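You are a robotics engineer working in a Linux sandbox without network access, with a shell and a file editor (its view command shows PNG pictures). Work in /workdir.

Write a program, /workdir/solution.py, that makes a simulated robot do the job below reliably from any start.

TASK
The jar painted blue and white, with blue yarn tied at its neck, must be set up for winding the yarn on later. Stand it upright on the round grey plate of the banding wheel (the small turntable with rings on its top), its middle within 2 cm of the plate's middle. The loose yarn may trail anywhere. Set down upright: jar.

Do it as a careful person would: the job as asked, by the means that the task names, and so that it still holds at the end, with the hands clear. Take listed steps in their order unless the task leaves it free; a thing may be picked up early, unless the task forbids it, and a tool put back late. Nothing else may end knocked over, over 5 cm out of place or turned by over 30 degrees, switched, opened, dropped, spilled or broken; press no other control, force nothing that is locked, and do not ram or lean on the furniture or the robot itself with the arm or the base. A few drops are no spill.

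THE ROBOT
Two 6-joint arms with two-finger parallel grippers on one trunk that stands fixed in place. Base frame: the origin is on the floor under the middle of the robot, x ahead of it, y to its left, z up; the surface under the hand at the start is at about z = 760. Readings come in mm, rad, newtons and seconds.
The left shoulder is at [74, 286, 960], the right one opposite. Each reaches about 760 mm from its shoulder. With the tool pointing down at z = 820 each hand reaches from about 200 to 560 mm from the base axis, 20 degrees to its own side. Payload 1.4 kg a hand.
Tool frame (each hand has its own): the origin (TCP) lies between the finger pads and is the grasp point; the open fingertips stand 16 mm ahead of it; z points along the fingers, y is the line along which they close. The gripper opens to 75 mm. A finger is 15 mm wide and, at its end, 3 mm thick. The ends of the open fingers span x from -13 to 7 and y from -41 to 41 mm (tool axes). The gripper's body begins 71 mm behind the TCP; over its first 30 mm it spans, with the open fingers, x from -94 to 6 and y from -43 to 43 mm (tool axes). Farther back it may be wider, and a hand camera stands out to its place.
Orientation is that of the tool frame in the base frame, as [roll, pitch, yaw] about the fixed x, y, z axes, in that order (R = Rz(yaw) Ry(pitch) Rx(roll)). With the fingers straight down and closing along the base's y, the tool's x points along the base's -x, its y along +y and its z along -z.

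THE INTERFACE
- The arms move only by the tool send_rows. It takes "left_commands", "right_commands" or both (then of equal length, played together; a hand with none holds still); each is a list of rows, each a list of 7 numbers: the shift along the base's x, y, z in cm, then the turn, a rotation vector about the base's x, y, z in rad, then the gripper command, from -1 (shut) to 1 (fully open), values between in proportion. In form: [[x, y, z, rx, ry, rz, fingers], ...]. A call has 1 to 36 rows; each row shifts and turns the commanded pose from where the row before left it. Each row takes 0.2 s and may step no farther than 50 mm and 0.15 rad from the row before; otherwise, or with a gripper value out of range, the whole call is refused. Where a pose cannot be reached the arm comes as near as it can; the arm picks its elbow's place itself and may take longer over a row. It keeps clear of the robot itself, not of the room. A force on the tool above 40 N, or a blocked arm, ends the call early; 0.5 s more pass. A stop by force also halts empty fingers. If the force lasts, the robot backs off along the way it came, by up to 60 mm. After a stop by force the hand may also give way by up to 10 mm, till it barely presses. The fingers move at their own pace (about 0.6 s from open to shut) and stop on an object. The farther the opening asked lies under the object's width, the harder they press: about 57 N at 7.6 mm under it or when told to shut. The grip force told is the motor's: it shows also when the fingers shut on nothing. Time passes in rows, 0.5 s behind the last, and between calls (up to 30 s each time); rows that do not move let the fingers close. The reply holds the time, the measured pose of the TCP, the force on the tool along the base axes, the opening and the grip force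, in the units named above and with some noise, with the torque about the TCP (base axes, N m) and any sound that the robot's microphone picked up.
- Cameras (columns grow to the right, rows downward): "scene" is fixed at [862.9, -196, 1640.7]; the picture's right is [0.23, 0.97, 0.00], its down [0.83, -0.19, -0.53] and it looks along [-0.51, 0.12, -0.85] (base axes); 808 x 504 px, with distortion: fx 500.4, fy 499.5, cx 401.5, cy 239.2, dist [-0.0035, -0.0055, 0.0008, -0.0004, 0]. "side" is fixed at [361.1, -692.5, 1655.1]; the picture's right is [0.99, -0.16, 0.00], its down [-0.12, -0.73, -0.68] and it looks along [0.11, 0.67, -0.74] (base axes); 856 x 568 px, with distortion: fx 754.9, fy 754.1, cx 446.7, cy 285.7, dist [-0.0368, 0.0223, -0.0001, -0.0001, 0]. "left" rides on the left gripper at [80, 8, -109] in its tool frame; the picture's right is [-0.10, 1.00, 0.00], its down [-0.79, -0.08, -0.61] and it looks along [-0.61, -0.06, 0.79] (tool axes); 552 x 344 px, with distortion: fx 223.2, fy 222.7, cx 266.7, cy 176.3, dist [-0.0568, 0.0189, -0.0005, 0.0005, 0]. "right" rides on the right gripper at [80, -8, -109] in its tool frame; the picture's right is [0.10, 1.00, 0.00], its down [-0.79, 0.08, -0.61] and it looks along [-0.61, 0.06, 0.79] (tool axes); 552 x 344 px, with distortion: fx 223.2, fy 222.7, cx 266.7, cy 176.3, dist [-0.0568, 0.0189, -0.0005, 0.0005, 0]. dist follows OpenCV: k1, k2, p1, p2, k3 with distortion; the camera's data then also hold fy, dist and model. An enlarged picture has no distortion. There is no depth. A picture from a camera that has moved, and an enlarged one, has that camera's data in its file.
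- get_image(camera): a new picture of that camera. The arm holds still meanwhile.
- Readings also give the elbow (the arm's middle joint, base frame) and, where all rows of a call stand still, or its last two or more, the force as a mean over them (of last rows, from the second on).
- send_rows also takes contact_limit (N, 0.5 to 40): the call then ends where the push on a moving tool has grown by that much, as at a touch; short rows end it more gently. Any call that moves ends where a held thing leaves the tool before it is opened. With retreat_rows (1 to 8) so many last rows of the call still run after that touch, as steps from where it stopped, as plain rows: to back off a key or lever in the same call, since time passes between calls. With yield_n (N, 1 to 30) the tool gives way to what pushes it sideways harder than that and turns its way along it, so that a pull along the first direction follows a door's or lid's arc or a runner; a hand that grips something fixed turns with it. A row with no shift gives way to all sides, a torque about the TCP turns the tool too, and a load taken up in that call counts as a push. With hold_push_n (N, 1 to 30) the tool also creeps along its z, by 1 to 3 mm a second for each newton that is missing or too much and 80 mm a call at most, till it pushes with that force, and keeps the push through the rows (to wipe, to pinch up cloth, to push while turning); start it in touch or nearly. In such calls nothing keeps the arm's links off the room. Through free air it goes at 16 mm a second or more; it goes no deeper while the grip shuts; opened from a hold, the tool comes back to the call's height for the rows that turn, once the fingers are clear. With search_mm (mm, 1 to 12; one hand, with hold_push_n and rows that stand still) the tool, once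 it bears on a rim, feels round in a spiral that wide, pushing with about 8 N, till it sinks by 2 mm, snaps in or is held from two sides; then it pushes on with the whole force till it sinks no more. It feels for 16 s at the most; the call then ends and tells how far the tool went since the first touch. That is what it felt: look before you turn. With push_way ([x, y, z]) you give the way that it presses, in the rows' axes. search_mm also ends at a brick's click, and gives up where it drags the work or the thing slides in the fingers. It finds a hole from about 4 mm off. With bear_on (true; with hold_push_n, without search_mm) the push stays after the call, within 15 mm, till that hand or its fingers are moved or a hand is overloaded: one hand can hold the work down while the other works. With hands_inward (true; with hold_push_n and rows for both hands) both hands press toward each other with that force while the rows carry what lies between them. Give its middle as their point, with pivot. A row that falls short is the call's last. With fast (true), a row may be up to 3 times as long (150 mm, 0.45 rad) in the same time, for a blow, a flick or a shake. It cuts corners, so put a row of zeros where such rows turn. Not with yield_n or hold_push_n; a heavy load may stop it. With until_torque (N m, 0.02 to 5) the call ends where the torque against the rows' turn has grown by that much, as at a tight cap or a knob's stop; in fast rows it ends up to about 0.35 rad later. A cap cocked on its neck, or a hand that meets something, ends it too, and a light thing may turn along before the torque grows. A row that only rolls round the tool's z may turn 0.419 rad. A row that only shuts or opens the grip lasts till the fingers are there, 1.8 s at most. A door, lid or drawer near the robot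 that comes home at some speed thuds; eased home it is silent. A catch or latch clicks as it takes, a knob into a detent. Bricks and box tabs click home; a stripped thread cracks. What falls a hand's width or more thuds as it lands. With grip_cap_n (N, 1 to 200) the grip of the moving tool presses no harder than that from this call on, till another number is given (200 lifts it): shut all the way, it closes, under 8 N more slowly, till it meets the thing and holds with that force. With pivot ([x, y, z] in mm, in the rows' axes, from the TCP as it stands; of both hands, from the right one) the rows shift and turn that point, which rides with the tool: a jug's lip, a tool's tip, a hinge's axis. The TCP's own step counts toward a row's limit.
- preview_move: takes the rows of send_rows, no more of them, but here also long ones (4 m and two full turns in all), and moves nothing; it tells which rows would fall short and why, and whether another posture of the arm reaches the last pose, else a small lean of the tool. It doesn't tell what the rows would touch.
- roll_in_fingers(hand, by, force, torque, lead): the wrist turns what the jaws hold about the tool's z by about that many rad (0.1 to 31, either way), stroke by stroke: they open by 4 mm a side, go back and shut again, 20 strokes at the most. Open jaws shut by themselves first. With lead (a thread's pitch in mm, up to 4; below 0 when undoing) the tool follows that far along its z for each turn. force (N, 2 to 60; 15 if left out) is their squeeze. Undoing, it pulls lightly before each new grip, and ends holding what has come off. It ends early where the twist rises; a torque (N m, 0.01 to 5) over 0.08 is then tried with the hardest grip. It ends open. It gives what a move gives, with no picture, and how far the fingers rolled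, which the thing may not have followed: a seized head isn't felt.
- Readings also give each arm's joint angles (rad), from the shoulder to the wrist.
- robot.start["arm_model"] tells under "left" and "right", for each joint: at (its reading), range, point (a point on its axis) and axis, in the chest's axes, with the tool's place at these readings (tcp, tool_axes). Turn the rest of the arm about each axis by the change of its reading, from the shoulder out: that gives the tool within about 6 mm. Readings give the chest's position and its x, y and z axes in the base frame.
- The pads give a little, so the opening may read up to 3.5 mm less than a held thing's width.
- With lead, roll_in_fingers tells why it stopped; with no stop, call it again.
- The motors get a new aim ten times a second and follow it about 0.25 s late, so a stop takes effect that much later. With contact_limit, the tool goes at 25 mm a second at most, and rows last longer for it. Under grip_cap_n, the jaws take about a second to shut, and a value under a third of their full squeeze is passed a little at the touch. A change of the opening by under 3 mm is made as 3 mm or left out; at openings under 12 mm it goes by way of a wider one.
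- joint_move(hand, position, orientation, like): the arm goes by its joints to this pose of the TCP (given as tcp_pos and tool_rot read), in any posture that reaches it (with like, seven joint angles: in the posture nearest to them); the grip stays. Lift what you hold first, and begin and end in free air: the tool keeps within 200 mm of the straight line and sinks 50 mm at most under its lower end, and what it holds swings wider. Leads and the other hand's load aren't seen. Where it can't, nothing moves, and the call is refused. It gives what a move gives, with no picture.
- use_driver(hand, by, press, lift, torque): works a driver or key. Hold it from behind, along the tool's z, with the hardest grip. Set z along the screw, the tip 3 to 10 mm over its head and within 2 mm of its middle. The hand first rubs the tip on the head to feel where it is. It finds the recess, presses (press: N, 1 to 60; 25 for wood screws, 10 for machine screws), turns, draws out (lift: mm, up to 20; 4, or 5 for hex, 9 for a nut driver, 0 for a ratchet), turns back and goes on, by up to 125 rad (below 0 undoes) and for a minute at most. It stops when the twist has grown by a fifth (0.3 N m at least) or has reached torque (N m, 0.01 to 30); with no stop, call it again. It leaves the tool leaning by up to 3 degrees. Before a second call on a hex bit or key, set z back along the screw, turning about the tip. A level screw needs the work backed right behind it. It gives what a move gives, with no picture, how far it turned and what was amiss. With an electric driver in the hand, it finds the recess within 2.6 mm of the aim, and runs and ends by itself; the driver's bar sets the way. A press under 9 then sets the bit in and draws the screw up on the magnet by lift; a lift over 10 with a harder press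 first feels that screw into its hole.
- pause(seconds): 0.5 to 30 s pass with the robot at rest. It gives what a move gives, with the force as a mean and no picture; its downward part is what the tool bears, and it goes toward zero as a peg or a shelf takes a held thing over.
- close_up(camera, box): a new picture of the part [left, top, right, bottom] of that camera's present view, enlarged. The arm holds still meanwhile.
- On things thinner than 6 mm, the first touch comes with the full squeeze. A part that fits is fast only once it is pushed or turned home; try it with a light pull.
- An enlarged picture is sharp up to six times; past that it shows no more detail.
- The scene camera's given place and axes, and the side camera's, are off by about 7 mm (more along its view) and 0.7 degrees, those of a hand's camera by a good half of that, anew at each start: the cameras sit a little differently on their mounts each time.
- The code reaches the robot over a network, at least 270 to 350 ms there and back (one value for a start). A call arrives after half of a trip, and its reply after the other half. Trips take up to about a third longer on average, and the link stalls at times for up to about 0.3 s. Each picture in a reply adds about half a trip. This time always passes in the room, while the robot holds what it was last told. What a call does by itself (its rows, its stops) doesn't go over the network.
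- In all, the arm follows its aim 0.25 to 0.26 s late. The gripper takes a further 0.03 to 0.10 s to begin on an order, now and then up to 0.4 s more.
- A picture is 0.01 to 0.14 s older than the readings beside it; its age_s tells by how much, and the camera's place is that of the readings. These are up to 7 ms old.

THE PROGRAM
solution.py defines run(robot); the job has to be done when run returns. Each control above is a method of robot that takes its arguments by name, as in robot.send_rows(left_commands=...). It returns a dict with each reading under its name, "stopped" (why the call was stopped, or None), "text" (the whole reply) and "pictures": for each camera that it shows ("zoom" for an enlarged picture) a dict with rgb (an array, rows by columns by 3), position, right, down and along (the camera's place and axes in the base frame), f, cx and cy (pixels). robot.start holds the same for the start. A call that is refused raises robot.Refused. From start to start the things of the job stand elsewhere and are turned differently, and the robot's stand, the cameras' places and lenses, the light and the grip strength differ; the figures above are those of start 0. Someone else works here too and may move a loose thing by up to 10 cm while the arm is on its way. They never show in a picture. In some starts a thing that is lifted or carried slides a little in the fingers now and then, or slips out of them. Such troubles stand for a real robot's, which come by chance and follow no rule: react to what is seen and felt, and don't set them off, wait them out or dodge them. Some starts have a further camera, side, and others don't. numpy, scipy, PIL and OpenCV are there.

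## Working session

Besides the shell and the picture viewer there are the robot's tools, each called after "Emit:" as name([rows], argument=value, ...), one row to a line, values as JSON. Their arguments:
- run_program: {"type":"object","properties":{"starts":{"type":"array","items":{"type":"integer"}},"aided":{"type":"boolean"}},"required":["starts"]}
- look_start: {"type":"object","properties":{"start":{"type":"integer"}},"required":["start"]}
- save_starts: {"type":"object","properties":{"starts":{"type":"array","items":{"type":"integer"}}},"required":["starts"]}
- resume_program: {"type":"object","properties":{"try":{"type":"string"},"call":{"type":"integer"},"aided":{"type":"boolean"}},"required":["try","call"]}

Start 0 reads:
time: 0.0
left_tcp_pos: [265.3, 60.5, 1022.5]
left_tool_rot: [-3.129, 0.0, 3.14]
left_wrist_force: [-0.5, -0.5, -1.1]
left_wrist_torque: [-0.02, 0.01, 0.01]
left_width: 75.0
left_gripper_force: 0.1
left_joint angles: [0.761, 0.295, 0.0, 1.316, 1.522, 1.562, 0.759]
left_elbow: [129.9, 232.9, 1213.1]
right_tcp_pos: [230.4, -496.5, 1019.1]
right_tool_rot: [-3.129, 0.0, 3.138]
right_wrist_force: [0.2, 0.4, 0.9]
right_wrist_torque: [-0.03, 0.02, 0.01]
right_width: 75.0
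right_gripper_force: 0.1
right_joint angles: [-0.737, 0.073, 0.0, 1.593, 1.468, 1.58, -0.733]
right_elbow: [89.0, -326.2, 1222.9]
chest position: [0.0, -0.0, 960.0]
chest axes: [[1.0, 0.0002, 0.0], [-0.0002, 1.0, 0.0], [0.0, 0.0, 1.0]]
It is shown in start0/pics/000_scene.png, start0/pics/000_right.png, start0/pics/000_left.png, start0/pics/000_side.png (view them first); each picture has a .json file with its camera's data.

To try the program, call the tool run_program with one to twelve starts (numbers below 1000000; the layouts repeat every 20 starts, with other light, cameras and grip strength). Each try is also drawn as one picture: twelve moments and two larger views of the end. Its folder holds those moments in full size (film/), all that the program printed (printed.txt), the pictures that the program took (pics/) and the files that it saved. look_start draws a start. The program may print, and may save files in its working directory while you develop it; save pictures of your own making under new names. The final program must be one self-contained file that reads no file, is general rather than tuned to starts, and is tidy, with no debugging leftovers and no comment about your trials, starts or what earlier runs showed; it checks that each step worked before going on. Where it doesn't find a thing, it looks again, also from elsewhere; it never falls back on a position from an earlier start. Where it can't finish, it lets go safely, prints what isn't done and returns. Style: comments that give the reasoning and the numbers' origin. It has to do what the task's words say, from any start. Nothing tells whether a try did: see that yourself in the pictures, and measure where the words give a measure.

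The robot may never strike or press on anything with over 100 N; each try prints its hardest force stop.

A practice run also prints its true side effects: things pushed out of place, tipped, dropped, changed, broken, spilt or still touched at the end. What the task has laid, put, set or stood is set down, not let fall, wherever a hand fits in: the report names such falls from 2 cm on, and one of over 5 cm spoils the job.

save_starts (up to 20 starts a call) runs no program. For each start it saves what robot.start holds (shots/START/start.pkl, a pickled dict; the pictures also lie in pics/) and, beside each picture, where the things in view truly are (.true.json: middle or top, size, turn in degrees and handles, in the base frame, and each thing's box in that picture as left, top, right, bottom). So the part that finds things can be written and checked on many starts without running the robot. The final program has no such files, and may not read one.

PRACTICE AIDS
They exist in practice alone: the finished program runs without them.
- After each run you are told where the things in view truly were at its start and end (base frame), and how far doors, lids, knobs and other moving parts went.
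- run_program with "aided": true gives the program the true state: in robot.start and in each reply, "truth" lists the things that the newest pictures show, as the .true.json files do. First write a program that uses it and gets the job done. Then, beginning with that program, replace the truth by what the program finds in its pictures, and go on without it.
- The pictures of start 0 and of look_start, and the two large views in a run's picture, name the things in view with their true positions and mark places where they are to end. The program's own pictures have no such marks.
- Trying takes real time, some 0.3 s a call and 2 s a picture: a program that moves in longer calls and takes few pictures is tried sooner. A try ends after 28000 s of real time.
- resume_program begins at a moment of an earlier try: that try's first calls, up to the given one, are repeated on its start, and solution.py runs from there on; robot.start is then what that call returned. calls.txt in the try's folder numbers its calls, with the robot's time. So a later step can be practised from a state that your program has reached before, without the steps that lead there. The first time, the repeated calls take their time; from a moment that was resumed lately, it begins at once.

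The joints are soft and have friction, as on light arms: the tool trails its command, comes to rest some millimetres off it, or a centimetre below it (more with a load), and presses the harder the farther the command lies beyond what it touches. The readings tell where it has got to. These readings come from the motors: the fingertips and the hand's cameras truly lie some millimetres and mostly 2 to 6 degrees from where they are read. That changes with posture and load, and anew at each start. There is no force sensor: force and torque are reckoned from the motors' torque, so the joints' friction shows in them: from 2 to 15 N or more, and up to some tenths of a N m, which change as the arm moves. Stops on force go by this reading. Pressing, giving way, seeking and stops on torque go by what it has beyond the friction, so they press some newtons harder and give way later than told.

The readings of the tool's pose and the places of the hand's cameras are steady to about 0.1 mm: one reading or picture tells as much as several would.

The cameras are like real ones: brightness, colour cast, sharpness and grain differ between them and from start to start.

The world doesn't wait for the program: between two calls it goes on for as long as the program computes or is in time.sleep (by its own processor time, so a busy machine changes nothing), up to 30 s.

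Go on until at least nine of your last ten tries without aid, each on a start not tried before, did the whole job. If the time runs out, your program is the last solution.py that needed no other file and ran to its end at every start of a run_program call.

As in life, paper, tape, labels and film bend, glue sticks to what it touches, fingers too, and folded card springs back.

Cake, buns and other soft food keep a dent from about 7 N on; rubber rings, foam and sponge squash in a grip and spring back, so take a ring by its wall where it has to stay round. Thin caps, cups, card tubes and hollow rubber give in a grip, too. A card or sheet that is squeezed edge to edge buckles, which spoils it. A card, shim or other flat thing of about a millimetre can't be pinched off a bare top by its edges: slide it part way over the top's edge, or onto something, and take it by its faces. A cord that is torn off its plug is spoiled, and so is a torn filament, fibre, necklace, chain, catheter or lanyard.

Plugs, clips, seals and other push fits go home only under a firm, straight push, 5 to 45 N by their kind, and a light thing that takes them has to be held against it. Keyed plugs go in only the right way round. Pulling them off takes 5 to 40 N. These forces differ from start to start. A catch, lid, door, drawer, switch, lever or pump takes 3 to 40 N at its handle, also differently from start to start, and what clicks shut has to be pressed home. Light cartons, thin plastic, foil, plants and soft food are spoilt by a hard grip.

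```bash
cd /workdir; ls -laR . | head -60; cat start0/pics/*.json; python3 -c "import numpy, scipy, cv2, PIL, sys; print(sys.version, numpy.__version__, scipy.__version__, cv2.__version__)"; nproc; free -g
```

```text
.:
total 16
drwxr-xr-x  4 agent agent 4096 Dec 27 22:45 .
drwxr-xr-x 22 root  root  4096 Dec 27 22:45 ..
drwxr-xr-x  2 agent agent 4096 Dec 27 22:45 pics
drwxr-xr-x  3 agent agent 4096 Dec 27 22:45 start0

./pics:
total 8
drwxr-xr-x 2 agent agent 4096 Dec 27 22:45 .
drwxr-xr-x 4 agent agent 4096 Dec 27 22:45 ..

./start0:
total 12
drwxr-xr-x 3 agent agent 4096 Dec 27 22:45 .
drwxr-xr-x 4 agent agent 4096 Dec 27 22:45 ..
drwxr-xr-x 2 agent agent 4096 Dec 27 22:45 pics

./start0/pics:
total 1984
drwxr-xr-x 2 agent agent   4096 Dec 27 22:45 .
drwxr-xr-x 3 agent agent   4096 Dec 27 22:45 ..
-rw-r--r-- 1 agent agent    276 Jan  1  1970 000_left.json
-rw-r--r-- 1 agent agent 290989 Jan  1  1970 000_left.png
-rw-r--r-- 1 agent agent    276 Jan  1  1970 000_right.json
-rw-r--r-- 1 agent agent 332509 Jan  1  1970 000_right.png
-rw-r--r-- 1 agent agent    274 Jan  1  1970 000_scene.json
-rw-r--r-- 1 agent agent 626521 Jan  1  1970 000_scene.png
-rw-r--r-- 1 agent agent    275 Jan  1  1970 000_side.json
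-rw-r--r-- 1 agent agent 747983 Jan  1  1970 000_side.png
{"position": [184.9, 70.2, 1132.3], "right": [0.0997, 0.9949, -0.0123], "down": [0.7871, -0.0712, 0.6127], "along": [0.6086, -0.0707, -0.7903], "f": 223.2, "cx": 266.7, "cy": 176.3, "fy": 222.7, "dist": [-0.0568, 0.0189, -0.0005, 0.0005, 0], "model": "radial", "age_s": 0.075}{"position": [150.2, -502.6, 1128.9], "right": [-0.0928, 0.9957, -0.0112], "down": [0.7879, 0.0803, 0.6105], "along": [0.6087, 0.0478, -0.7919], "f": 223.2, "cx": 266.7, "cy": 176.3, "fy": 222.7, "dist": [-0.0568, 0.0189, -0.0005, 0.0005, 0], "model": "radial", "age_s": 0.08}{"position": [862.9, -196.0, 1640.7], "right": [0.2265, 0.974, 0.0], "down": [0.8273, -0.1924, -0.5277], "along": [-0.514, 0.1195, -0.8494], "f": 500.4, "cx": 401.5, "cy": 239.2, "fy": 499.5, "dist": [-0.0035, -0.0055, 0.0008, -0.0004, 0], "model": "radial", "age_s": 0.077}{"position": [361.1, -692.5, 1655.1], "right": [0.9868, -0.1622, 0.0], "down": [-0.1192, -0.7253, -0.678], "along": [0.1099, 0.669, -0.7351], "f": 754.9, "cx": 446.7, "cy": 285.7, "fy": 754.1, "dist": [-0.0368, 0.0223, -0.0001, -0.0001, 0], "model": "radial", "age_s": 0.066}3.13.15 (main, Aug  5 2026, 12:25:43) [GCC 15.3.0] 2.3.5 1.16.1 4.12.0
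2
               total        used        free      shared  buff/cache   available
Mem:               3           0           3           0           0           3
Swap:              0           0           0
```

View /workdir/start0/pics/000_scene.png

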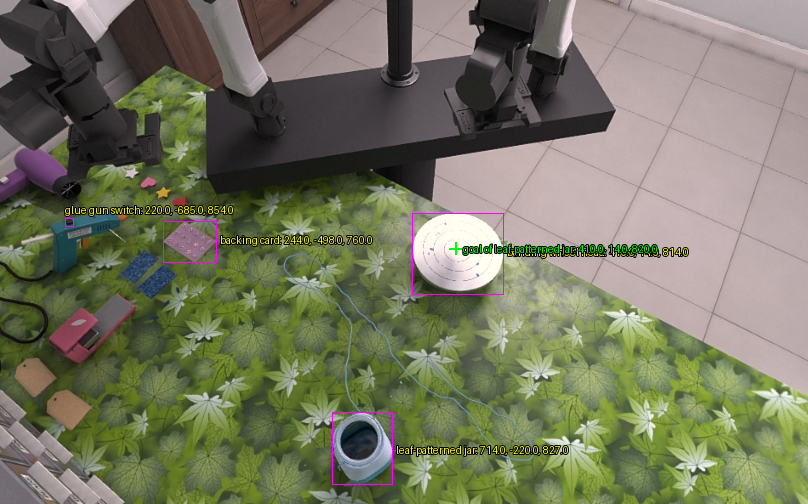

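View /workdir/start0/pics/000_side.png

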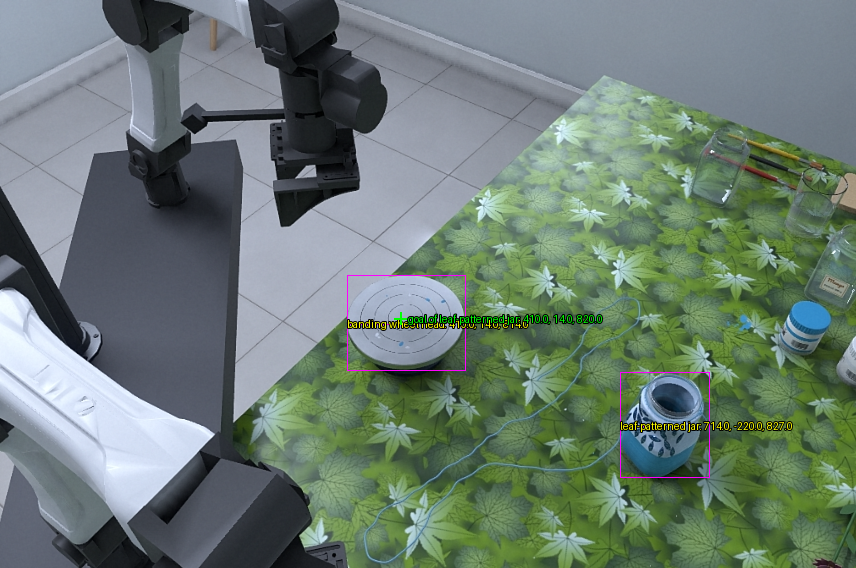

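View /workdir/start0/pics/000_left.png

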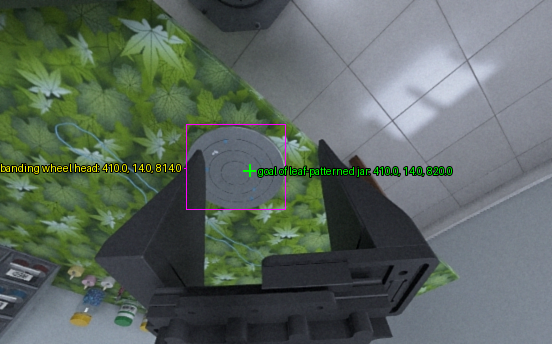

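View /workdir/start0/pics/000_right.png

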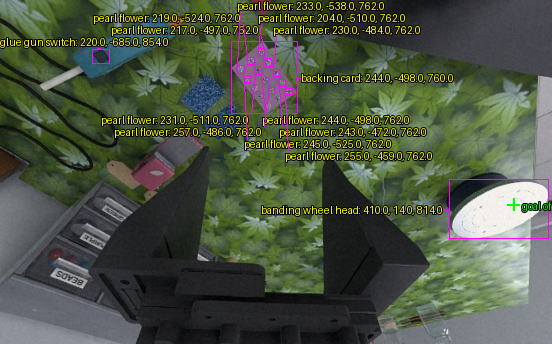

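Emit:
save_starts(starts=[0,1,2,3,4,5,6,7,8,9,10,11,12,13,14,15,16,17,18,19])

```text
shots/0: start.pkl, pics/000_scene.true.json, pics/000_right.true.json, pics/000_left.true.json, pics/000_side.true.json
shots/1: start.pkl, pics/000_scene.true.json, pics/000_right.true.json, pics/000_left.true.json, pics/000_side.true.json
shots/2: start.pkl, pics/000_scene.true.json, pics/000_right.true.json, pics/000_left.true.json, pics/000_side.true.json
shots/3: start.pkl, pics/000_scene.true.json, pics/000_right.true.json, pics/000_left.true.json, pics/000_side.true.json
shots/4: start.pkl, pics/000_scene.true.json, pics/000_right.true.json, pics/000_left.true.json, pics/000_side.true.json
shots/5: start.pkl, pics/000_scene.true.json, pics/000_right.true.json, pics/000_left.true.json, pics/000_side.true.json
shots/6: start.pkl, pics/000_scene.true.json, pics/000_right.true.json, pics/000_left.true.json, pics/000_side.true.json
shots/7: start.pkl, pics/000_scene.true.json, pics/000_right.true.json, pics/000_left.true.json, pics/000_side.true.json
shots/8: start.pkl, pics/000_scene.true.json, pics/000_right.true.json, pics/000_left.true.json, pics/000_side.true.json
shots/9: start.pkl, pics/000_scene.true.json, pics/000_right.true.json, pics/000_left.true.json, pics/000_side.true.json
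shots/10: start.pkl, pics/000_scene.true.json, pics/000_right.true.json, pics/000_left.true.json, pics/000_side.true.json
shots/11: start.pkl, pics/000_scene.true.json, pics/000_right.true.json, pics/000_left.true.json, pics/000_side.true.json
shots/12: start.pkl, pics/000_scene.true.json, pics/000_right.true.json, pics/000_left.true.json, pics/000_side.true.json
shots/13: start.pkl, pics/000_scene.true.json, pics/000_right.true.json, pics/000_left.true.json, pics/000_side.true.json
shots/14: start.pkl, pics/000_scene.true.json, pics/000_right.true.json, pics/000_left.true.json, pics/000_side.true.json
shots/15: start.pkl, pics/000_scene.true.json, pics/000_right.true.json, pics/000_left.true.json, pics/000_side.true.json
shots/16: start.pkl, pics/000_scene.true.json, pics/000_right.true.json, pics/000_left.true.json, pics/000_side.true.json
shots/17: start.pkl, pics/000_scene.true.json, pics/000_right.true.json, pics/000_left.true.json, pics/000_side.true.json
shots/18: start.pkl, pics/000_scene.true.json, pics/000_right.true.json, pics/000_left.true.json, pics/000_side.true.json
shots/19: start.pkl, pics/000_scene.true.json, pics/000_right.true.json, pics/000_left.true.json, pics/000_side.true.json
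```

```bash
cd /workdir; ls -la shots/0 shots/0/pics; cat shots/0/pics/000_scene.true.json; echo; cat shots/0/pics/000_side.true.json; echo; python3 -c "
import pickle
s=pickle.load(open('shots/0/start.pkl','rb'))
for k,v in s.items():
    if k=='pictures':
        for c,p in v.items(): print(c,{a:(b.shape if a=='rgb' else b) for a,b in p.items()})
    else: print(k,':',v)
"
```

```text
shots/0:
total 3748
drwxr-xr-x  3 agent agent    4096 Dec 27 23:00 .
drwxr-xr-x 22 agent agent    4096 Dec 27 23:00 ..
drwxr-xr-x  2 agent agent    4096 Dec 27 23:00 pics
-rw-r--r--  1 agent agent 3825123 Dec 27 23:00 start.pkl

shots/0/pics:
total 2040
drwxr-xr-x 2 agent agent   4096 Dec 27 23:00 .
drwxr-xr-x 3 agent agent   4096 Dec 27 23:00 ..
-rw-r--r-- 1 agent agent    276 Jan  1  1970 000_left.json
-rw-r--r-- 1 agent agent 306729 Jan  1  1970 000_left.png
-rw-r--r-- 1 agent agent   2357 Jan  1  1970 000_left.true.json
-rw-r--r-- 1 agent agent    276 Jan  1  1970 000_right.json
-rw-r--r-- 1 agent agent 329805 Jan  1  1970 000_right.png
-rw-r--r-- 1 agent agent   2708 Jan  1  1970 000_right.true.json
-rw-r--r-- 1 agent agent    274 Jan  1  1970 000_scene.json
-rw-r--r-- 1 agent agent 635386 Jan  1  1970 000_scene.png
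-rw-r--r-- 1 agent agent   2442 Jan  1  1970 000_scene.true.json
-rw-r--r-- 1 agent agent    275 Jan  1  1970 000_side.json
-rw-r--r-- 1 agent agent 767802 Jan  1  1970 000_side.png
-rw-r--r-- 1 agent agent   2386 Jan  1  1970 000_side.true.json
{"time_s": 0.0, "things": [{"name": "leaf-patterned jar", "centre": [714.0, -220.0, 827.0], "size": [81.0, 81.0, 135.0], "yaw": -69.0, "tilt": 0, "foot_top_z": [760.0, 895.0], "box": [332, 412, 392, 484]}, {"name": "banding wheel", "top": [410.0, 14.0, 820.0], "size": [120.0, 120.0], "yaw": -135.0}, {"name": "glue gun switch", "centre": [220.0, -685.0, 854.0], "moves": "slides", "axis": [-0.45, 0.79, -0.42], "now": 0.0, "shut_open": [0.0, 13.0], "box": [65, 218, 73, 226]}, {"name": "pearl flower", "centre": [230.0, -484.0, 762.0], "size": [10.0, 9.0, 3.0], "yaw": -101.0, "tilt": 0, "foot_top_z": [761.0, 764.0]}, {"name": "pearl flower", "centre": [217.0, -497.0, 762.0], "size": [10.0, 9.0, 3.0], "yaw": -84.0, "tilt": 0, "foot_top_z": [761.0, 764.0]}, {"name": "pearl flower", "centre": [244.0, -498.0, 762.0], "size": [10.0, 9.0, 3.0], "yaw": -16.0, "tilt": 0, "foot_top_z": [761.0, 764.0]}, {"name": "pearl flower", "centre": [231.0, -511.0, 762.0], "size": [10.0, 9.0, 3.0], "yaw": 1.0, "tilt": 0, "foot_top_z": [761.0, 764.0]}, {"name": "pearl flower", "centre": [243.0, -472.0, 762.0], "size": [10.0, 9.0, 3.0], "yaw": -118.0, "tilt": 0, "foot_top_z": [761.0, 764.0]}, {"name": "pearl flower", "centre": [204.0, -510.0, 762.0], "size": [10.0, 9.0, 3.0], "yaw": -67.0, "tilt": 0, "foot_top_z": [761.0, 764.0]}, {"name": "pearl flower", "centre": [257.0, -486.0, 762.0], "size": [10.0, 9.0, 3.0], "yaw": -33.0, "tilt": 0, "foot_top_z": [761.0, 764.0]}, {"name": "pearl flower", "centre": [219.0, -524.0, 762.0], "size": [10.0, 9.0, 3.0], "yaw":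 18.0, "tilt": 0, "foot_top_z": [761.0, 764.0]}, {"name": "pearl flower", "centre": [245.0, -525.0, 762.0], "size": [10.0, 9.0, 3.0], "yaw": 86.0, "tilt": 0, "foot_top_z": [761.0, 764.0]}, {"name": "backing card", "centre": [244.0, -498.0, 760.0], "size": [90.0, 60.0, 1.0], "yaw": -135.0, "tilt": 0, "foot_top_z": [760.0, 761.0], "box": [163, 221, 216, 262]}, {"name": "pearl flower", "centre": [233.0, -538.0, 762.0], "size": [10.0, 9.0, 3.0], "yaw": 103.0, "tilt": 0, "foot_top_z": [761.0, 764.0]}, {"name": "banding wheel head", "centre": [410.0, 14.0, 814.0], "handles": [[350.0, 74.0, 815.0]], "moves": "turns", "axis": [0.0, 0.0, 1.0], "pivot": [410.0, 14.0, 810.0], "now": -0.0, "shut_open": [0.0, 360.0], "box": [412, 213, 503, 294]}, {"name": "pearl flower", "centre": [255.0, -459.0, 762.0], "size": [10.0, 9.0, 3.0], "yaw": -135.0, "tilt": 0, "foot_top_z": [761.0, 764.0]}]}
{"time_s": 0.0, "things": [{"name": "leaf-patterned jar", "centre": [714.0, -220.0, 827.0], "size": [81.0, 81.0, 135.0], "yaw": -69.0, "tilt": 0, "foot_top_z": [760.0, 895.0], "box": [620, 372, 709, 477]}, {"name": "banding wheel", "top": [410.0, 14.0, 820.0], "size": [120.0, 120.0], "yaw": -135.0}, {"name": "glue gun switch", "centre": [220.0, -685.0, 854.0], "moves": "slides", "axis": [-0.45, 0.79, -0.42], "now": 0.0, "shut_open": [0.0, 13.0]}, {"name": "pearl flower", "centre": [230.0, -484.0, 762.0], "size": [10.0, 9.0, 3.0], "yaw": -101.0, "tilt": 0, "foot_top_z": [761.0, 764.0]}, {"name": "pearl flower", "centre": [217.0, -497.0, 762.0], "size": [10.0, 9.0, 3.0], "yaw": -84.0, "tilt": 0, "foot_top_z": [761.0, 764.0]}, {"name": "pearl flower", "centre": [244.0, -498.0, 762.0], "size": [10.0, 9.0, 3.0], "yaw": -16.0, "tilt": 0, "foot_top_z": [761.0, 764.0]}, {"name": "pearl flower", "centre": [231.0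, -511.0, 762.0], "size": [10.0, 9.0, 3.0], "yaw": 1.0, "tilt": 0, "foot_top_z": [761.0, 764.0]}, {"name": "pearl flower", "centre": [243.0, -472.0, 762.0], "size": [10.0, 9.0, 3.0], "yaw": -118.0, "tilt": 0, "foot_top_z": [761.0, 764.0]}, {"name": "pearl flower", "centre": [204.0, -510.0, 762.0], "size": [10.0, 9.0, 3.0], "yaw": -67.0, "tilt": 0, "foot_top_z": [761.0, 764.0]}, {"name": "pearl flower", "centre": [257.0, -486.0, 762.0], "size": [10.0, 9.0, 3.0], "yaw": -33.0, "tilt": 0, "foot_top_z": [761.0, 764.0]}, {"name": "pearl flower", "centre": [219.0, -524.0, 762.0], "size": [10.0, 9.0, 3.0], "yaw": 18.0, "tilt": 0, "foot_top_z": [761.0, 764.0]}, {"name": "pearl flower", "centre": [245.0, -525.0, 762.0], "size": [10.0, 9.0, 3.0], "yaw": 86.0, "tilt": 0, "foot_top_z": [761.0, 764.0]}, {"name": "backing card", "centre": [244.0, -498.0, 760.0], "size": [90.0, 60.0, 1.0], "yaw": -135.0, "tilt": 0, "foot_top_z": [760.0, 761.0]}, {"name": "pearl flower", "centre": [233.0, -538.0, 762.0], "size": [10.0, 9.0, 3.0], "yaw": 103.0, "tilt": 0, "foot_top_z": [761.0, 764.0]}, {"name": "banding wheel head", "centre": [410.0, 14.0, 814.0], "handles": [[350.0, 74.0, 815.0]], "moves": "turns", "axis": [0.0, 0.0, 1.0], "pivot": [410.0, 14.0, 810.0], "now": -0.0, "shut_open": [0.0, 360.0], "box": [347, 275, 465, 370]}, {"name": "pearl flower", "centre": [255.0, -459.0, 762.0], "size": [10.0, 9.0, 3.0], "yaw": -135.0, "tilt": 0, "foot_top_z": [761.0, 764.0]}]}
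stopped : None
text : time: 0.0
left_tcp_pos: [265.3, 60.5, 1022.5]
left_tool_rot: [-3.129, 0.0, 3.14]
left_wrist_force: [-0.5, -0.5, -1.1]
left_wrist_torque: [-0.02, 0.01, 0.01]
left_width: 75.0
left_gripper_force: 0.1
left_joint angles: [0.761, 0.295, 0.0, 1.316, 1.522, 1.562, 0.759]
left_elbow: [129.9, 232.9, 1213.1]
right_tcp_pos: [230.4, -496.5, 1019.1]
right_tool_rot: [-3.129, 0.0, 3.138]
right_wrist_force: [0.2, 0.4, 0.9]
right_wrist_torque: [-0.03, 0.02, 0.01]
right_width: 75.0
right_gripper_force: 0.1
right_joint angles: [-0.737, 0.073, 0.0, 1.593, 1.468, 1.58, -0.733]
right_elbow: [89.0, -326.2, 1222.9]
chest position: [0.0, -0.0, 960.0]
chest axes: [[1.0, 0.0002, 0.0], [-0.0002, 1.0, 0.0], [0.0, 0.0, 1.0]]
time : 0.0
left_tcp_pos : [265.3, 60.5, 1022.5]
left_tool_rot : [-3.129, 0.0, 3.14]
left_wrist_force : [-0.5, -0.5, -1.1]
left_wrist_torque : [-0.02, 0.01, 0.01]
left_width : 75.0
left_gripper_force : 0.1
left_joint angles : [0.761, 0.295, 0.0, 1.316, 1.522, 1.562, 0.759]
left_elbow : [129.9, 232.9, 1213.1]
right_tcp_pos : [230.4, -496.5, 1019.1]
right_tool_rot : [-3.129, 0.0, 3.138]
right_wrist_force : [0.2, 0.4, 0.9]
right_wrist_torque : [-0.03, 0.02, 0.01]
right_width : 75.0
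right_gripper_force : 0.1
right_joint angles : [-0.737, 0.073, 0.0, 1.593, 1.468, 1.58, -0.733]
right_elbow : [89.0, -326.2, 1222.9]
chest position : [0.0, -0.0, 960.0]
chest axes : [[1.0, 0.0002, 0.0], [-0.0002, 1.0, 0.0], [0.0, 0.0, 1.0]]
scene {'position': array([ 862.9, -196. , 1640.7]), 'right': array([0.2265, 0.974 , 0.    ]), 'down': array([ 0.8273, -0.1924, -0.5277]), 'along': array([-0.514 ,  0.1195, -0.8494]), 'f': 500.4, 'cx': 401.5, 'cy': 239.2, 'fy': 499.5, 'dist': array([-0.0035, -0.0055,  0.0008, -0.0004,  0.    ]), 'model': 'radial', 'age_s': 0.077, 'rgb': (504, 808, 3)}
right {'position': array([ 150.2, -502.6, 1128.9]), 'right': array([-0.0928,  0.9957, -0.0112]), 'down': array([0.7879, 0.0803, 0.6105]), 'along': array([ 0.6087,  0.0478, -0.7919]), 'f': 223.2, 'cx': 266.7, 'cy': 176.3, 'fy': 222.7, 'dist': array([-0.0568,  0.0189, -0.0005,  0.0005,  0.    ]), 'model': 'radial', 'age_s': 0.08, 'rgb': (344, 552, 3)}
left {'position': array([ 184.9,   70.2, 1132.3]), 'right': array([ 0.0997,  0.9949, -0.0123]), 'down': array([ 0.7871, -0.0712,  0.6127]), 'along': array([ 0.6086, -0.0707, -0.7903]), 'f': 223.2, 'cx': 266.7, 'cy': 176.3, 'fy': 222.7, 'dist': array([-0.0568,  0.0189, -0.0005,  0.0005,  0.    ]), 'model': 'radial', 'age_s': 0.075, 'rgb': (344, 552, 3)}
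side {'position': array([ 361.1, -692.5, 1655.1]), 'right': array([ 0.9868, -0.1622,  0.    ]), 'down': array([-0.1192, -0.7253, -0.678 ]), 'along': array([ 0.1099,  0.669 , -0.7351]), 'f': 754.9, 'cx': 446.7, 'cy': 285.7, 'fy': 754.1, 'dist': array([-0.0368,  0.0223, -0.0001, -0.0001,  0.    ]), 'model': 'radial', 'age_s': 0.066, 'rgb': (568, 856, 3)}
arm_model : {'left': {'at': [0.76114, 0.29409, 0.0, 1.31685, 1.5221, 1.56172, 0.75939], 'range': [[-2.58309, 3.01942], [-1.53589, 2.05949], [0.0, 0.0], [0.03491, 3.05433], [-1.53589, 1.53589], [0.03491, 3.10669], [-2.05949, 2.05949]], 'point': [[60.0, 300.0, -40.9], [74.5, 286.2, 0.0], [74.5, 286.2, 0.0], [129.9, 233.4, 252.7], [308.9, 62.9, 302.8], [338.0, 35.2, 229.1], [309.4, 62.0, 193.5]], 'axis': [[0.0, 0.0, -1.0], [0.6897, 0.7241, 0.0], [0.0, 0.0, 0.0], [0.6897, 0.7241, 0.0], [0.6897, 0.7241, 0.0], [0.7241, -0.6897, 0.0086], [0.0001, 0.0125, 0.9999]], 'slides': [False, False, False, False, False, False, False], 'tcp': [265.4, 60.5, 62.5], 'tool_axes': [[-1.0, 0.0018, 0.0001], [0.0018, 0.9999, -0.0125], [-0.0001, -0.0125, -0.9999]]}, 'right': {'at': [-0.73723, 0.07383, 0.0, 1.59296, 1.4673, 1.57935, -0.73286], 'range': [[-2.58309, 3.01942], [-1.53589, 2.05949], [0.0, 0.0], [0.03491, 3.05433], [-1.53589, 1.53589], [0.03491, 3.10669], [-2.05949, 2.05949]], 'point': [[60.0, -300.0, -40.9], [74.8, -313.4, 0.0], [74.8, -313.4, 0.0], [89.2, -326.5, 263.3], [274.0, -494.3, 299.5], [303.7, -521.3, 225.8], [274.4, -495.1, 190.2]], 'axis': [[0.0, 0.0, 1.0], [0.6722, 0.7404, 0.0], [0.0, 0.0, 0.0], [0.6722, 0.7404, 0.0], [0.6722, 0.7404, 0.0], [-0.7403, 0.6722, -0.0074], [-0.0003, -0.0114, -0.9999]], 'slides': [False, False, False, False, False, False, False], 'tcp': [230.4, -496.4, 59.2], 'tool_axes': [[-1.0, 0.0043, 0.0002], [0.0043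, 0.9999, -0.0114], [-0.0003, -0.0114, -0.9999]]}}
```

```bash
cd /workdir; mkdir -p dev; cat > dev/summ.py <<'E'
import pickle, json, sys, numpy as np, os
np.set_printoptions(precision=2,suppress=True,linewidth=200)
for i in sorted(int(d) for d in os.listdir('shots')):
    s=pickle.load(open(f'shots/{i}/start.pkl','rb'))
    t={}
    for c in s['pictures']:
        T=json.load(open(f'shots/{i}/pics/000_{c}.true.json'))['things']
        for x in T:
            t.setdefault(x['name'],x)
    jar=[v for k,v in t.items() if 'jar' in k]
    print(i,list(s['pictures']),[ (j['name'],j['centre'],j['size'],j['yaw'],j['tilt'],j['foot_top_z']) for j in jar], t.get('banding wheel'))
    print('    L',s['left_tcp_pos'],'R',s['right_tcp_pos'],'chest',s['chest position'], 'sh',s['arm_model']['left']['point'][0],s['arm_model']['right']['point'][0],'scene',s['pictures']['scene']['position'],s['pictures']['scene']['rgb'].shape,s['pictures']['scene']['f'], [k for k in t if 'jar' not in k and 'band' not in k])
E
python3 dev/summ.py
cat > dev/mont.py <<'E'
import sys, cv2, numpy as np
def mont(ims, cols, w=None):
    if w: ims=[cv2.resize(i,(w,int(i.shape[0]*w/i.shape[1])),interpolation=cv2.INTER_AREA if w<i.shape[1] else cv2.INTER_CUBIC) for i in ims]
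    H=max(i.shape[0] for i in ims); W=max(i.shape[1] for i in ims)
    rows=(len(ims)+cols-1)//cols
    out=np.zeros((rows*H,cols*W,3),np.uint8)
    for k,i in enumerate(ims):
        out[k//cols*H:k//cols*H+i.shape[0],k%cols*W:k%cols*W+i.shape[1]]=i
    return out
if __name__=='__main__':
    out,cols,w=sys.argv[1],int(sys.argv[2]),int(sys.argv[3])
    ims=[]
    for f in sys.argv[4:]:
        im=cv2.imread(f)
        if im is None: continue
        cv2.putText(im,f[-32:],(5,18),0,0.55,(0,0,255),2)
        ims.append(im)
    cv2.imwrite(out,mont(ims,cols,w or None))
E
python3 dev/mont.py dev/m1.png 3 660 shots/{1..9}/pics/000_scene.png;python3 dev/mont.py dev/m2.png 3 660 shots/{10..19}/pics/000_scene.png
```

```text
0 ['scene', 'right', 'left', 'side'] [('leaf-patterned jar', [714.0, -220.0, 827.0], [81.0, 81.0, 135.0], -69.0, 0, [760.0, 895.0])] {'name': 'banding wheel', 'top': [410.0, 14.0, 820.0], 'size': [120.0, 120.0], 'yaw': -135.0}
    L [265.3, 60.5, 1022.5] R [230.4, -496.5, 1019.1] chest [0.0, -0.0, 960.0] sh [60.0, 300.0, -40.9] [60.0, -300.0, -40.9] scene [ 862.9 -196.  1640.7] (504, 808, 3) 500.4 ['glue gun switch', 'pearl flower', 'backing card']
1 ['scene', 'right', 'left', 'side'] [('leaf-patterned jar', [763.0, -89.0, 827.0], [81.0, 81.0, 135.0], 55.0, 0, [760.0, 895.0])] {'name': 'banding wheel', 'top': [516.0, 191.0, 820.0], 'size': [120.0, 120.0], 'yaw': -135.0}
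    L [298.9, 149.4, 1021.5] R [274.3, -445.4, 1019.6] chest [0.1, 0.0, 960.1] sh [60.0, 300.0, -40.9] [60.0, -300.0, -40.9] scene [1087.7 -169.5 1523.9] (504, 808, 3) 697.7 ['glue gun switch', 'hot-melt rod in the glue gun', 'glue gun', 'glue gun trigger', 'wooden star', 'pearl flower', 'wooden heart', 'glitter foam strip']
2 ['scene', 'right', 'left', 'side'] [('leaf-patterned jar', [764.0, 189.0, 827.0], [81.0, 81.0, 135.0], 7.0, 0, [760.0, 895.0]), ('square glass jar', [332.0, 467.0, 822.0], [72.0, 72.0, 125.0], -45.0, 0, [760.0, 885.0])] {'name': 'banding wheel', 'top': [587.0, -120.0, 820.0], 'size': [120.0, 120.0], 'yaw': -45.0}
    L [251.9, 471.0, 1019.0] R [302.9, -140.5, 1021.3] chest [-0.0, -0.1, 959.9] sh [60.0, 300.0, -40.9] [60.0, -300.0, -40.9] scene [1047.2  374.5 1558.9] (504, 808, 3) 552.7 ['paint brush', 'rinsing glass', 'wooden plaque', 'old label', 'brush pot']
3 ['scene', 'right', 'left', 'side'] [('leaf-patterned jar', [692.0, 161.0, 827.0], [81.0, 81.0, 135.0], -78.0, 0, [760.0, 895.0]), ('square glass jar', [261.0, 467.0, 822.0], [72.0, 72.0, 125.0], -45.0, 0, [760.0, 885.0])] {'name': 'banding wheel', 'top': [516.0, -120.0, 820.0], 'size': [120.0, 120.0], 'yaw': -45.0}
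    L [255.8, 467.6, 1018.9] R [257.1, -91.3, 1020.9] chest [0.0, -0.1, 959.9] sh [60.0, 300.0, -40.9] [60.0, -300.0, -40.9] scene [ 864.4 -274.9 1537.1] (504, 808, 3) 697.7 ['rinsing glass', 'paint brush', 'old label', 'wooden plaque', 'blue paint pot lid', 'brush pot', 'blue paint pot', 'length of yarn']
4 ['scene', 'right', 'left', 'side'] [('leaf-patterned jar', [709.0, -54.0, 827.0], [81.0, 81.0, 135.0], -89.0, 0, [760.0, 895.0])] {'name': 'banding wheel', 'top': [445.0, 50.0, 820.0], 'size': [120.0, 120.0], 'yaw': -135.0}
    L [255.2, 94.6, 1022.0] R [248.5, -113.8, 1020.7] chest [0.1, -0.1, 959.8] sh [60.0, 300.0, -40.9] [60.0, -300.0, -40.9] scene [1030.8 -111.1 1471.9] (504, 808, 3) 588.3 ['length of yarn', 'pearl flower', 'backing card']
5 ['scene', 'right', 'left', 'side'] [('leaf-patterned jar', [539.0, -59.0, 827.0], [81.0, 81.0, 135.0], 77.0, 0, [760.0, 895.0])] {'name': 'banding wheel', 'top': [445.0, 50.0, 820.0], 'size': [120.0, 120.0], 'yaw': -135.0}
    L [298.1, 146.5, 1021.0] R [303.2, -141.1, 1021.3] chest [-0.0, 0.0, 959.9] sh [60.0, 300.0, -40.9] [60.0, -300.0, -40.9] scene [ 911.7 -123.6 1418.7] (504, 808, 3) 689.3 ['pearl flower', 'length of yarn', 'backing card']
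6 ['scene', 'right', 'left', 'side'] [('leaf-patterned jar', [672.0, 13.0, 827.0], [81.0, 81.0, 135.0], 16.0, 0, [760.0, 895.0])] {'name': 'banding wheel', 'top': [481.0, 85.0, 820.0], 'size': [120.0, 120.0], 'yaw': -135.0}
    L [296.0, 153.8, 1021.5] R [254.9, -99.8, 1021.0] chest [-0.2, -0.1, 959.9] sh [60.0, 300.0, -40.9] [60.0, -300.0, -40.9] scene [ 923.5  344.3 1381.3] (504, 808, 3) 697.7 ['pearl flower', 'length of yarn', 'backing card']
7 ['scene', 'right', 'left', 'side'] [('leaf-patterned jar', [753.0, -118.0, 827.0], [81.0, 81.0, 135.0], 62.0, 0, [760.0, 895.0])] {'name': 'banding wheel', 'top': [481.0, 85.0, 820.0], 'size': [120.0, 120.0], 'yaw': -135.0}
    L [298.7, 147.4, 1022.1] R [291.4, -160.8, 1021.7] chest [0.0, 0.0, 960.1] sh [60.0, 300.0, -40.9] [60.0, -300.0, -40.9] scene [1063.6  -16.5 1471.5] (504, 808, 3) 584.9 ['pearl flower', 'backing card']
8 ['scene', 'right', 'left', 'side'] [('leaf-patterned jar', [599.0, -159.0, 827.0], [81.0, 81.0, 135.0], -170.0, 0, [760.0, 895.0])] {'name': 'banding wheel', 'top': [445.0, -21.0, 820.0], 'size': [120.0, 120.0], 'yaw': -135.0}
    L [273.3, 53.2, 1023.0] R [282.8, -174.1, 1020.7] chest [-0.1, -0.0, 959.9] sh [60.0, 300.0, -40.9] [60.0, -300.0, -40.9] scene [ 641.8  336.4 1508.6] (504, 808, 3) 697.7 ['pearl flower', 'backing card']
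9 ['scene', 'right', 'left', 'side'] [('leaf-patterned jar', [622.0, -56.0, 827.0], [81.0, 81.0, 135.0], -149.0, 0, [760.0, 895.0])] {'name': 'banding wheel', 'top': [445.0, 49.0, 820.0], 'size': [120.0, 120.0], 'yaw': -135.0}
    L [251.8, 108.8, 1021.1] R [260.1, -462.8, 1018.3] chest [-0.0, 0.1, 959.9] sh [60.0, 300.0, -40.9] [60.0, -300.0, -40.9] scene [ 534.5  398.4 1567.9] (504, 808, 3) 697.7 ['glue gun switch', 'pearl flower', 'backing card']
10 ['scene', 'right', 'left', 'side'] [('leaf-patterned jar', [714.0, -106.0, 827.0], [81.0, 81.0, 135.0], -88.0, 0, [760.0, 895.0])] {'name': 'banding wheel', 'top': [445.0, 49.0, 820.0], 'size': [120.0, 120.0], 'yaw': -135.0}
    L [299.4, 145.7, 1021.6] R [252.9, -469.9, 1020.0] chest [0.0, 0.1, 959.9] sh [60.0, 300.0, -40.9] [60.0, -300.0, -40.9] scene [1032.5 -215.6 1461.3] (504, 808, 3) 581.3 ['glue gun switch', 'pearl flower', 'backing card', 'wooden heart', 'glue gun', 'glitter foam strip', 'wooden star']
11 ['scene', 'right', 'left', 'side'] [('leaf-patterned jar', [656.0, -58.0, 827.0], [81.0, 81.0, 135.0], 42.0, 0, [760.0, 895.0])] {'name': 'banding wheel', 'top': [410.0, 14.0, 820.0], 'size': [120.0, 120.0], 'yaw': -135.0}
    L [301.4, 142.7, 1021.8] R [299.3, -155.8, 1024.3] chest [-0.1, 0.1, 960.0] sh [60.0, 300.0, -40.9] [60.0, -300.0, -40.9] scene [ 888.9 -296.3 1502.3] (504, 808, 3) 599.4 ['pearl flower', 'length of yarn', 'backing card']
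12 ['scene', 'right', 'left', 'side'] [('leaf-patterned jar', [541.0, -49.0, 827.0], [81.0, 81.0, 135.0], -146.0, 0, [760.0, 895.0])] {'name': 'banding wheel', 'top': [445.0, 50.0, 820.0], 'size': [120.0, 120.0], 'yaw': -135.0}
    L [259.1, 84.0, 1021.8] R [300.0, -142.8, 1021.5] chest [-0.1, -0.1, 960.1] sh [60.0, 300.0, -40.9] [60.0, -300.0, -40.9] scene [ 897. -253. 1367.] (504, 808, 3) 697.7 ['length of yarn', 'pearl flower', 'backing card']
13 ['scene', 'right', 'left', 'side'] [('leaf-patterned jar', [537.0, -55.0, 827.0], [81.0, 81.0, 135.0], 58.0, 0, [760.0, 895.0])] {'name': 'banding wheel', 'top': [445.0, 50.0, 820.0], 'size': [120.0, 120.0], 'yaw': -135.0}
    L [249.3, 109.3, 1021.9] R [257.0, -92.5, 1021.1] chest [-0.1, -0.1, 959.8] sh [60.0, 300.0, -40.9] [60.0, -300.0, -40.9] scene [ 857.2 -129.2 1461.2] (504, 808, 3) 665.4 ['length of yarn', 'pearl flower']
14 ['scene', 'right', 'left', 'side'] [('leaf-patterned jar', [552.0, -58.0, 827.0], [81.0, 81.0, 135.0], 162.0, 0, [760.0, 895.0])] {'name': 'banding wheel', 'top': [410.0, 14.0, 820.0], 'size': [120.0, 120.0], 'yaw': -135.0}
    L [249.6, 107.6, 1021.4] R [289.7, -163.1, 1021.3] chest [0.1, 0.1, 959.9] sh [60.0, 300.0, -40.9] [60.0, -300.0, -40.9] scene [ 954.4 -104.8 1380.7] (504, 808, 3) 681.9 ['pearl flower', 'backing card']
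15 ['scene', 'right', 'left', 'side'] [('leaf-patterned jar', [544.0, -34.0, 827.0], [81.0, 81.0, 135.0], 152.0, 0, [760.0, 895.0])] {'name': 'banding wheel', 'top': [410.0, 14.0, 820.0], 'size': [120.0, 120.0], 'yaw': -135.0}
    L [249.4, 114.0, 1020.5] R [292.4, -158.9, 1021.6] chest [-0.1, -0.0, 960.0] sh [60.0, 300.0, -40.9] [60.0, -300.0, -40.9] scene [ 781.2 -324.  1460.2] (504, 808, 3) 677.5 ['pearl flower', 'backing card', 'spare foam leaf']
16 ['scene', 'right', 'left', 'side'] [('leaf-patterned jar', [583.0, -38.0, 829.0], [81.0, 81.0, 135.0], -84.0, 2, [760.0, 898.0])] {'name': 'banding wheel', 'top': [445.0, 50.0, 820.0], 'size': [120.0, 120.0], 'yaw': -135.0}
    L [257.0, 90.4, 1021.7] R [293.3, -157.0, 1021.0] chest [-0.1, 0.1, 960.1] sh [60.0, 300.0, -40.9] [60.0, -300.0, -40.9] scene [ 814.2 -170.9 1529.4] (504, 808, 3) 606.8 ['length of yarn', 'pearl flower', 'backing card']
17 ['scene', 'right', 'left', 'side'] [('leaf-patterned jar', [622.0, -119.0, 827.0], [81.0, 81.0, 135.0], 149.0, 0, [760.0, 895.0])] {'name': 'banding wheel', 'top': [410.0, 14.0, 820.0], 'size': [120.0, 120.0], 'yaw': -135.0}
    L [256.5, 95.8, 1021.2] R [284.0, -172.9, 1020.9] chest [-0.1, -0.1, 960.1] sh [60.0, 300.0, -40.9] [60.0, -300.0, -40.9] scene [ 925.8   42.  1492.7] (504, 808, 3) 697.7 ['pearl flower', 'backing card']
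18 ['scene', 'right', 'left', 'side'] [('leaf-patterned jar', [672.0, -75.0, 827.0], [81.0, 81.0, 135.0], 179.0, 0, [760.0, 895.0])] {'name': 'banding wheel', 'top': [445.0, 49.0, 820.0], 'size': [120.0, 120.0], 'yaw': -135.0}
    L [302.3, 140.2, 1021.5] R [256.9, -465.2, 1020.1] chest [-0.1, -0.1, 960.2] sh [60.0, 300.0, -40.9] [60.0, -300.0, -40.9] scene [ 849.3 -224.4 1611.1] (504, 808, 3) 570.6 ['glue gun switch', 'pearl flower', 'backing card']
19 ['scene', 'right', 'left', 'side'] [('leaf-patterned jar', [649.0, -35.0, 827.0], [81.0, 81.0, 135.0], 178.0, 0, [760.0, 895.0])] {'name': 'banding wheel', 'top': [445.0, 50.0, 820.0], 'size': [120.0, 120.0], 'yaw': -135.0}
    L [296.5, 151.6, 1021.8] R [301.0, -152.8, 1024.7] chest [0.1, 0.2, 959.8] sh [60.0, 300.0, -40.9] [60.0, -300.0, -40.9] scene [ 827.7 -156.9 1575.7] (504, 808, 3) 569.2 ['pearl flower', 'backing card']
```

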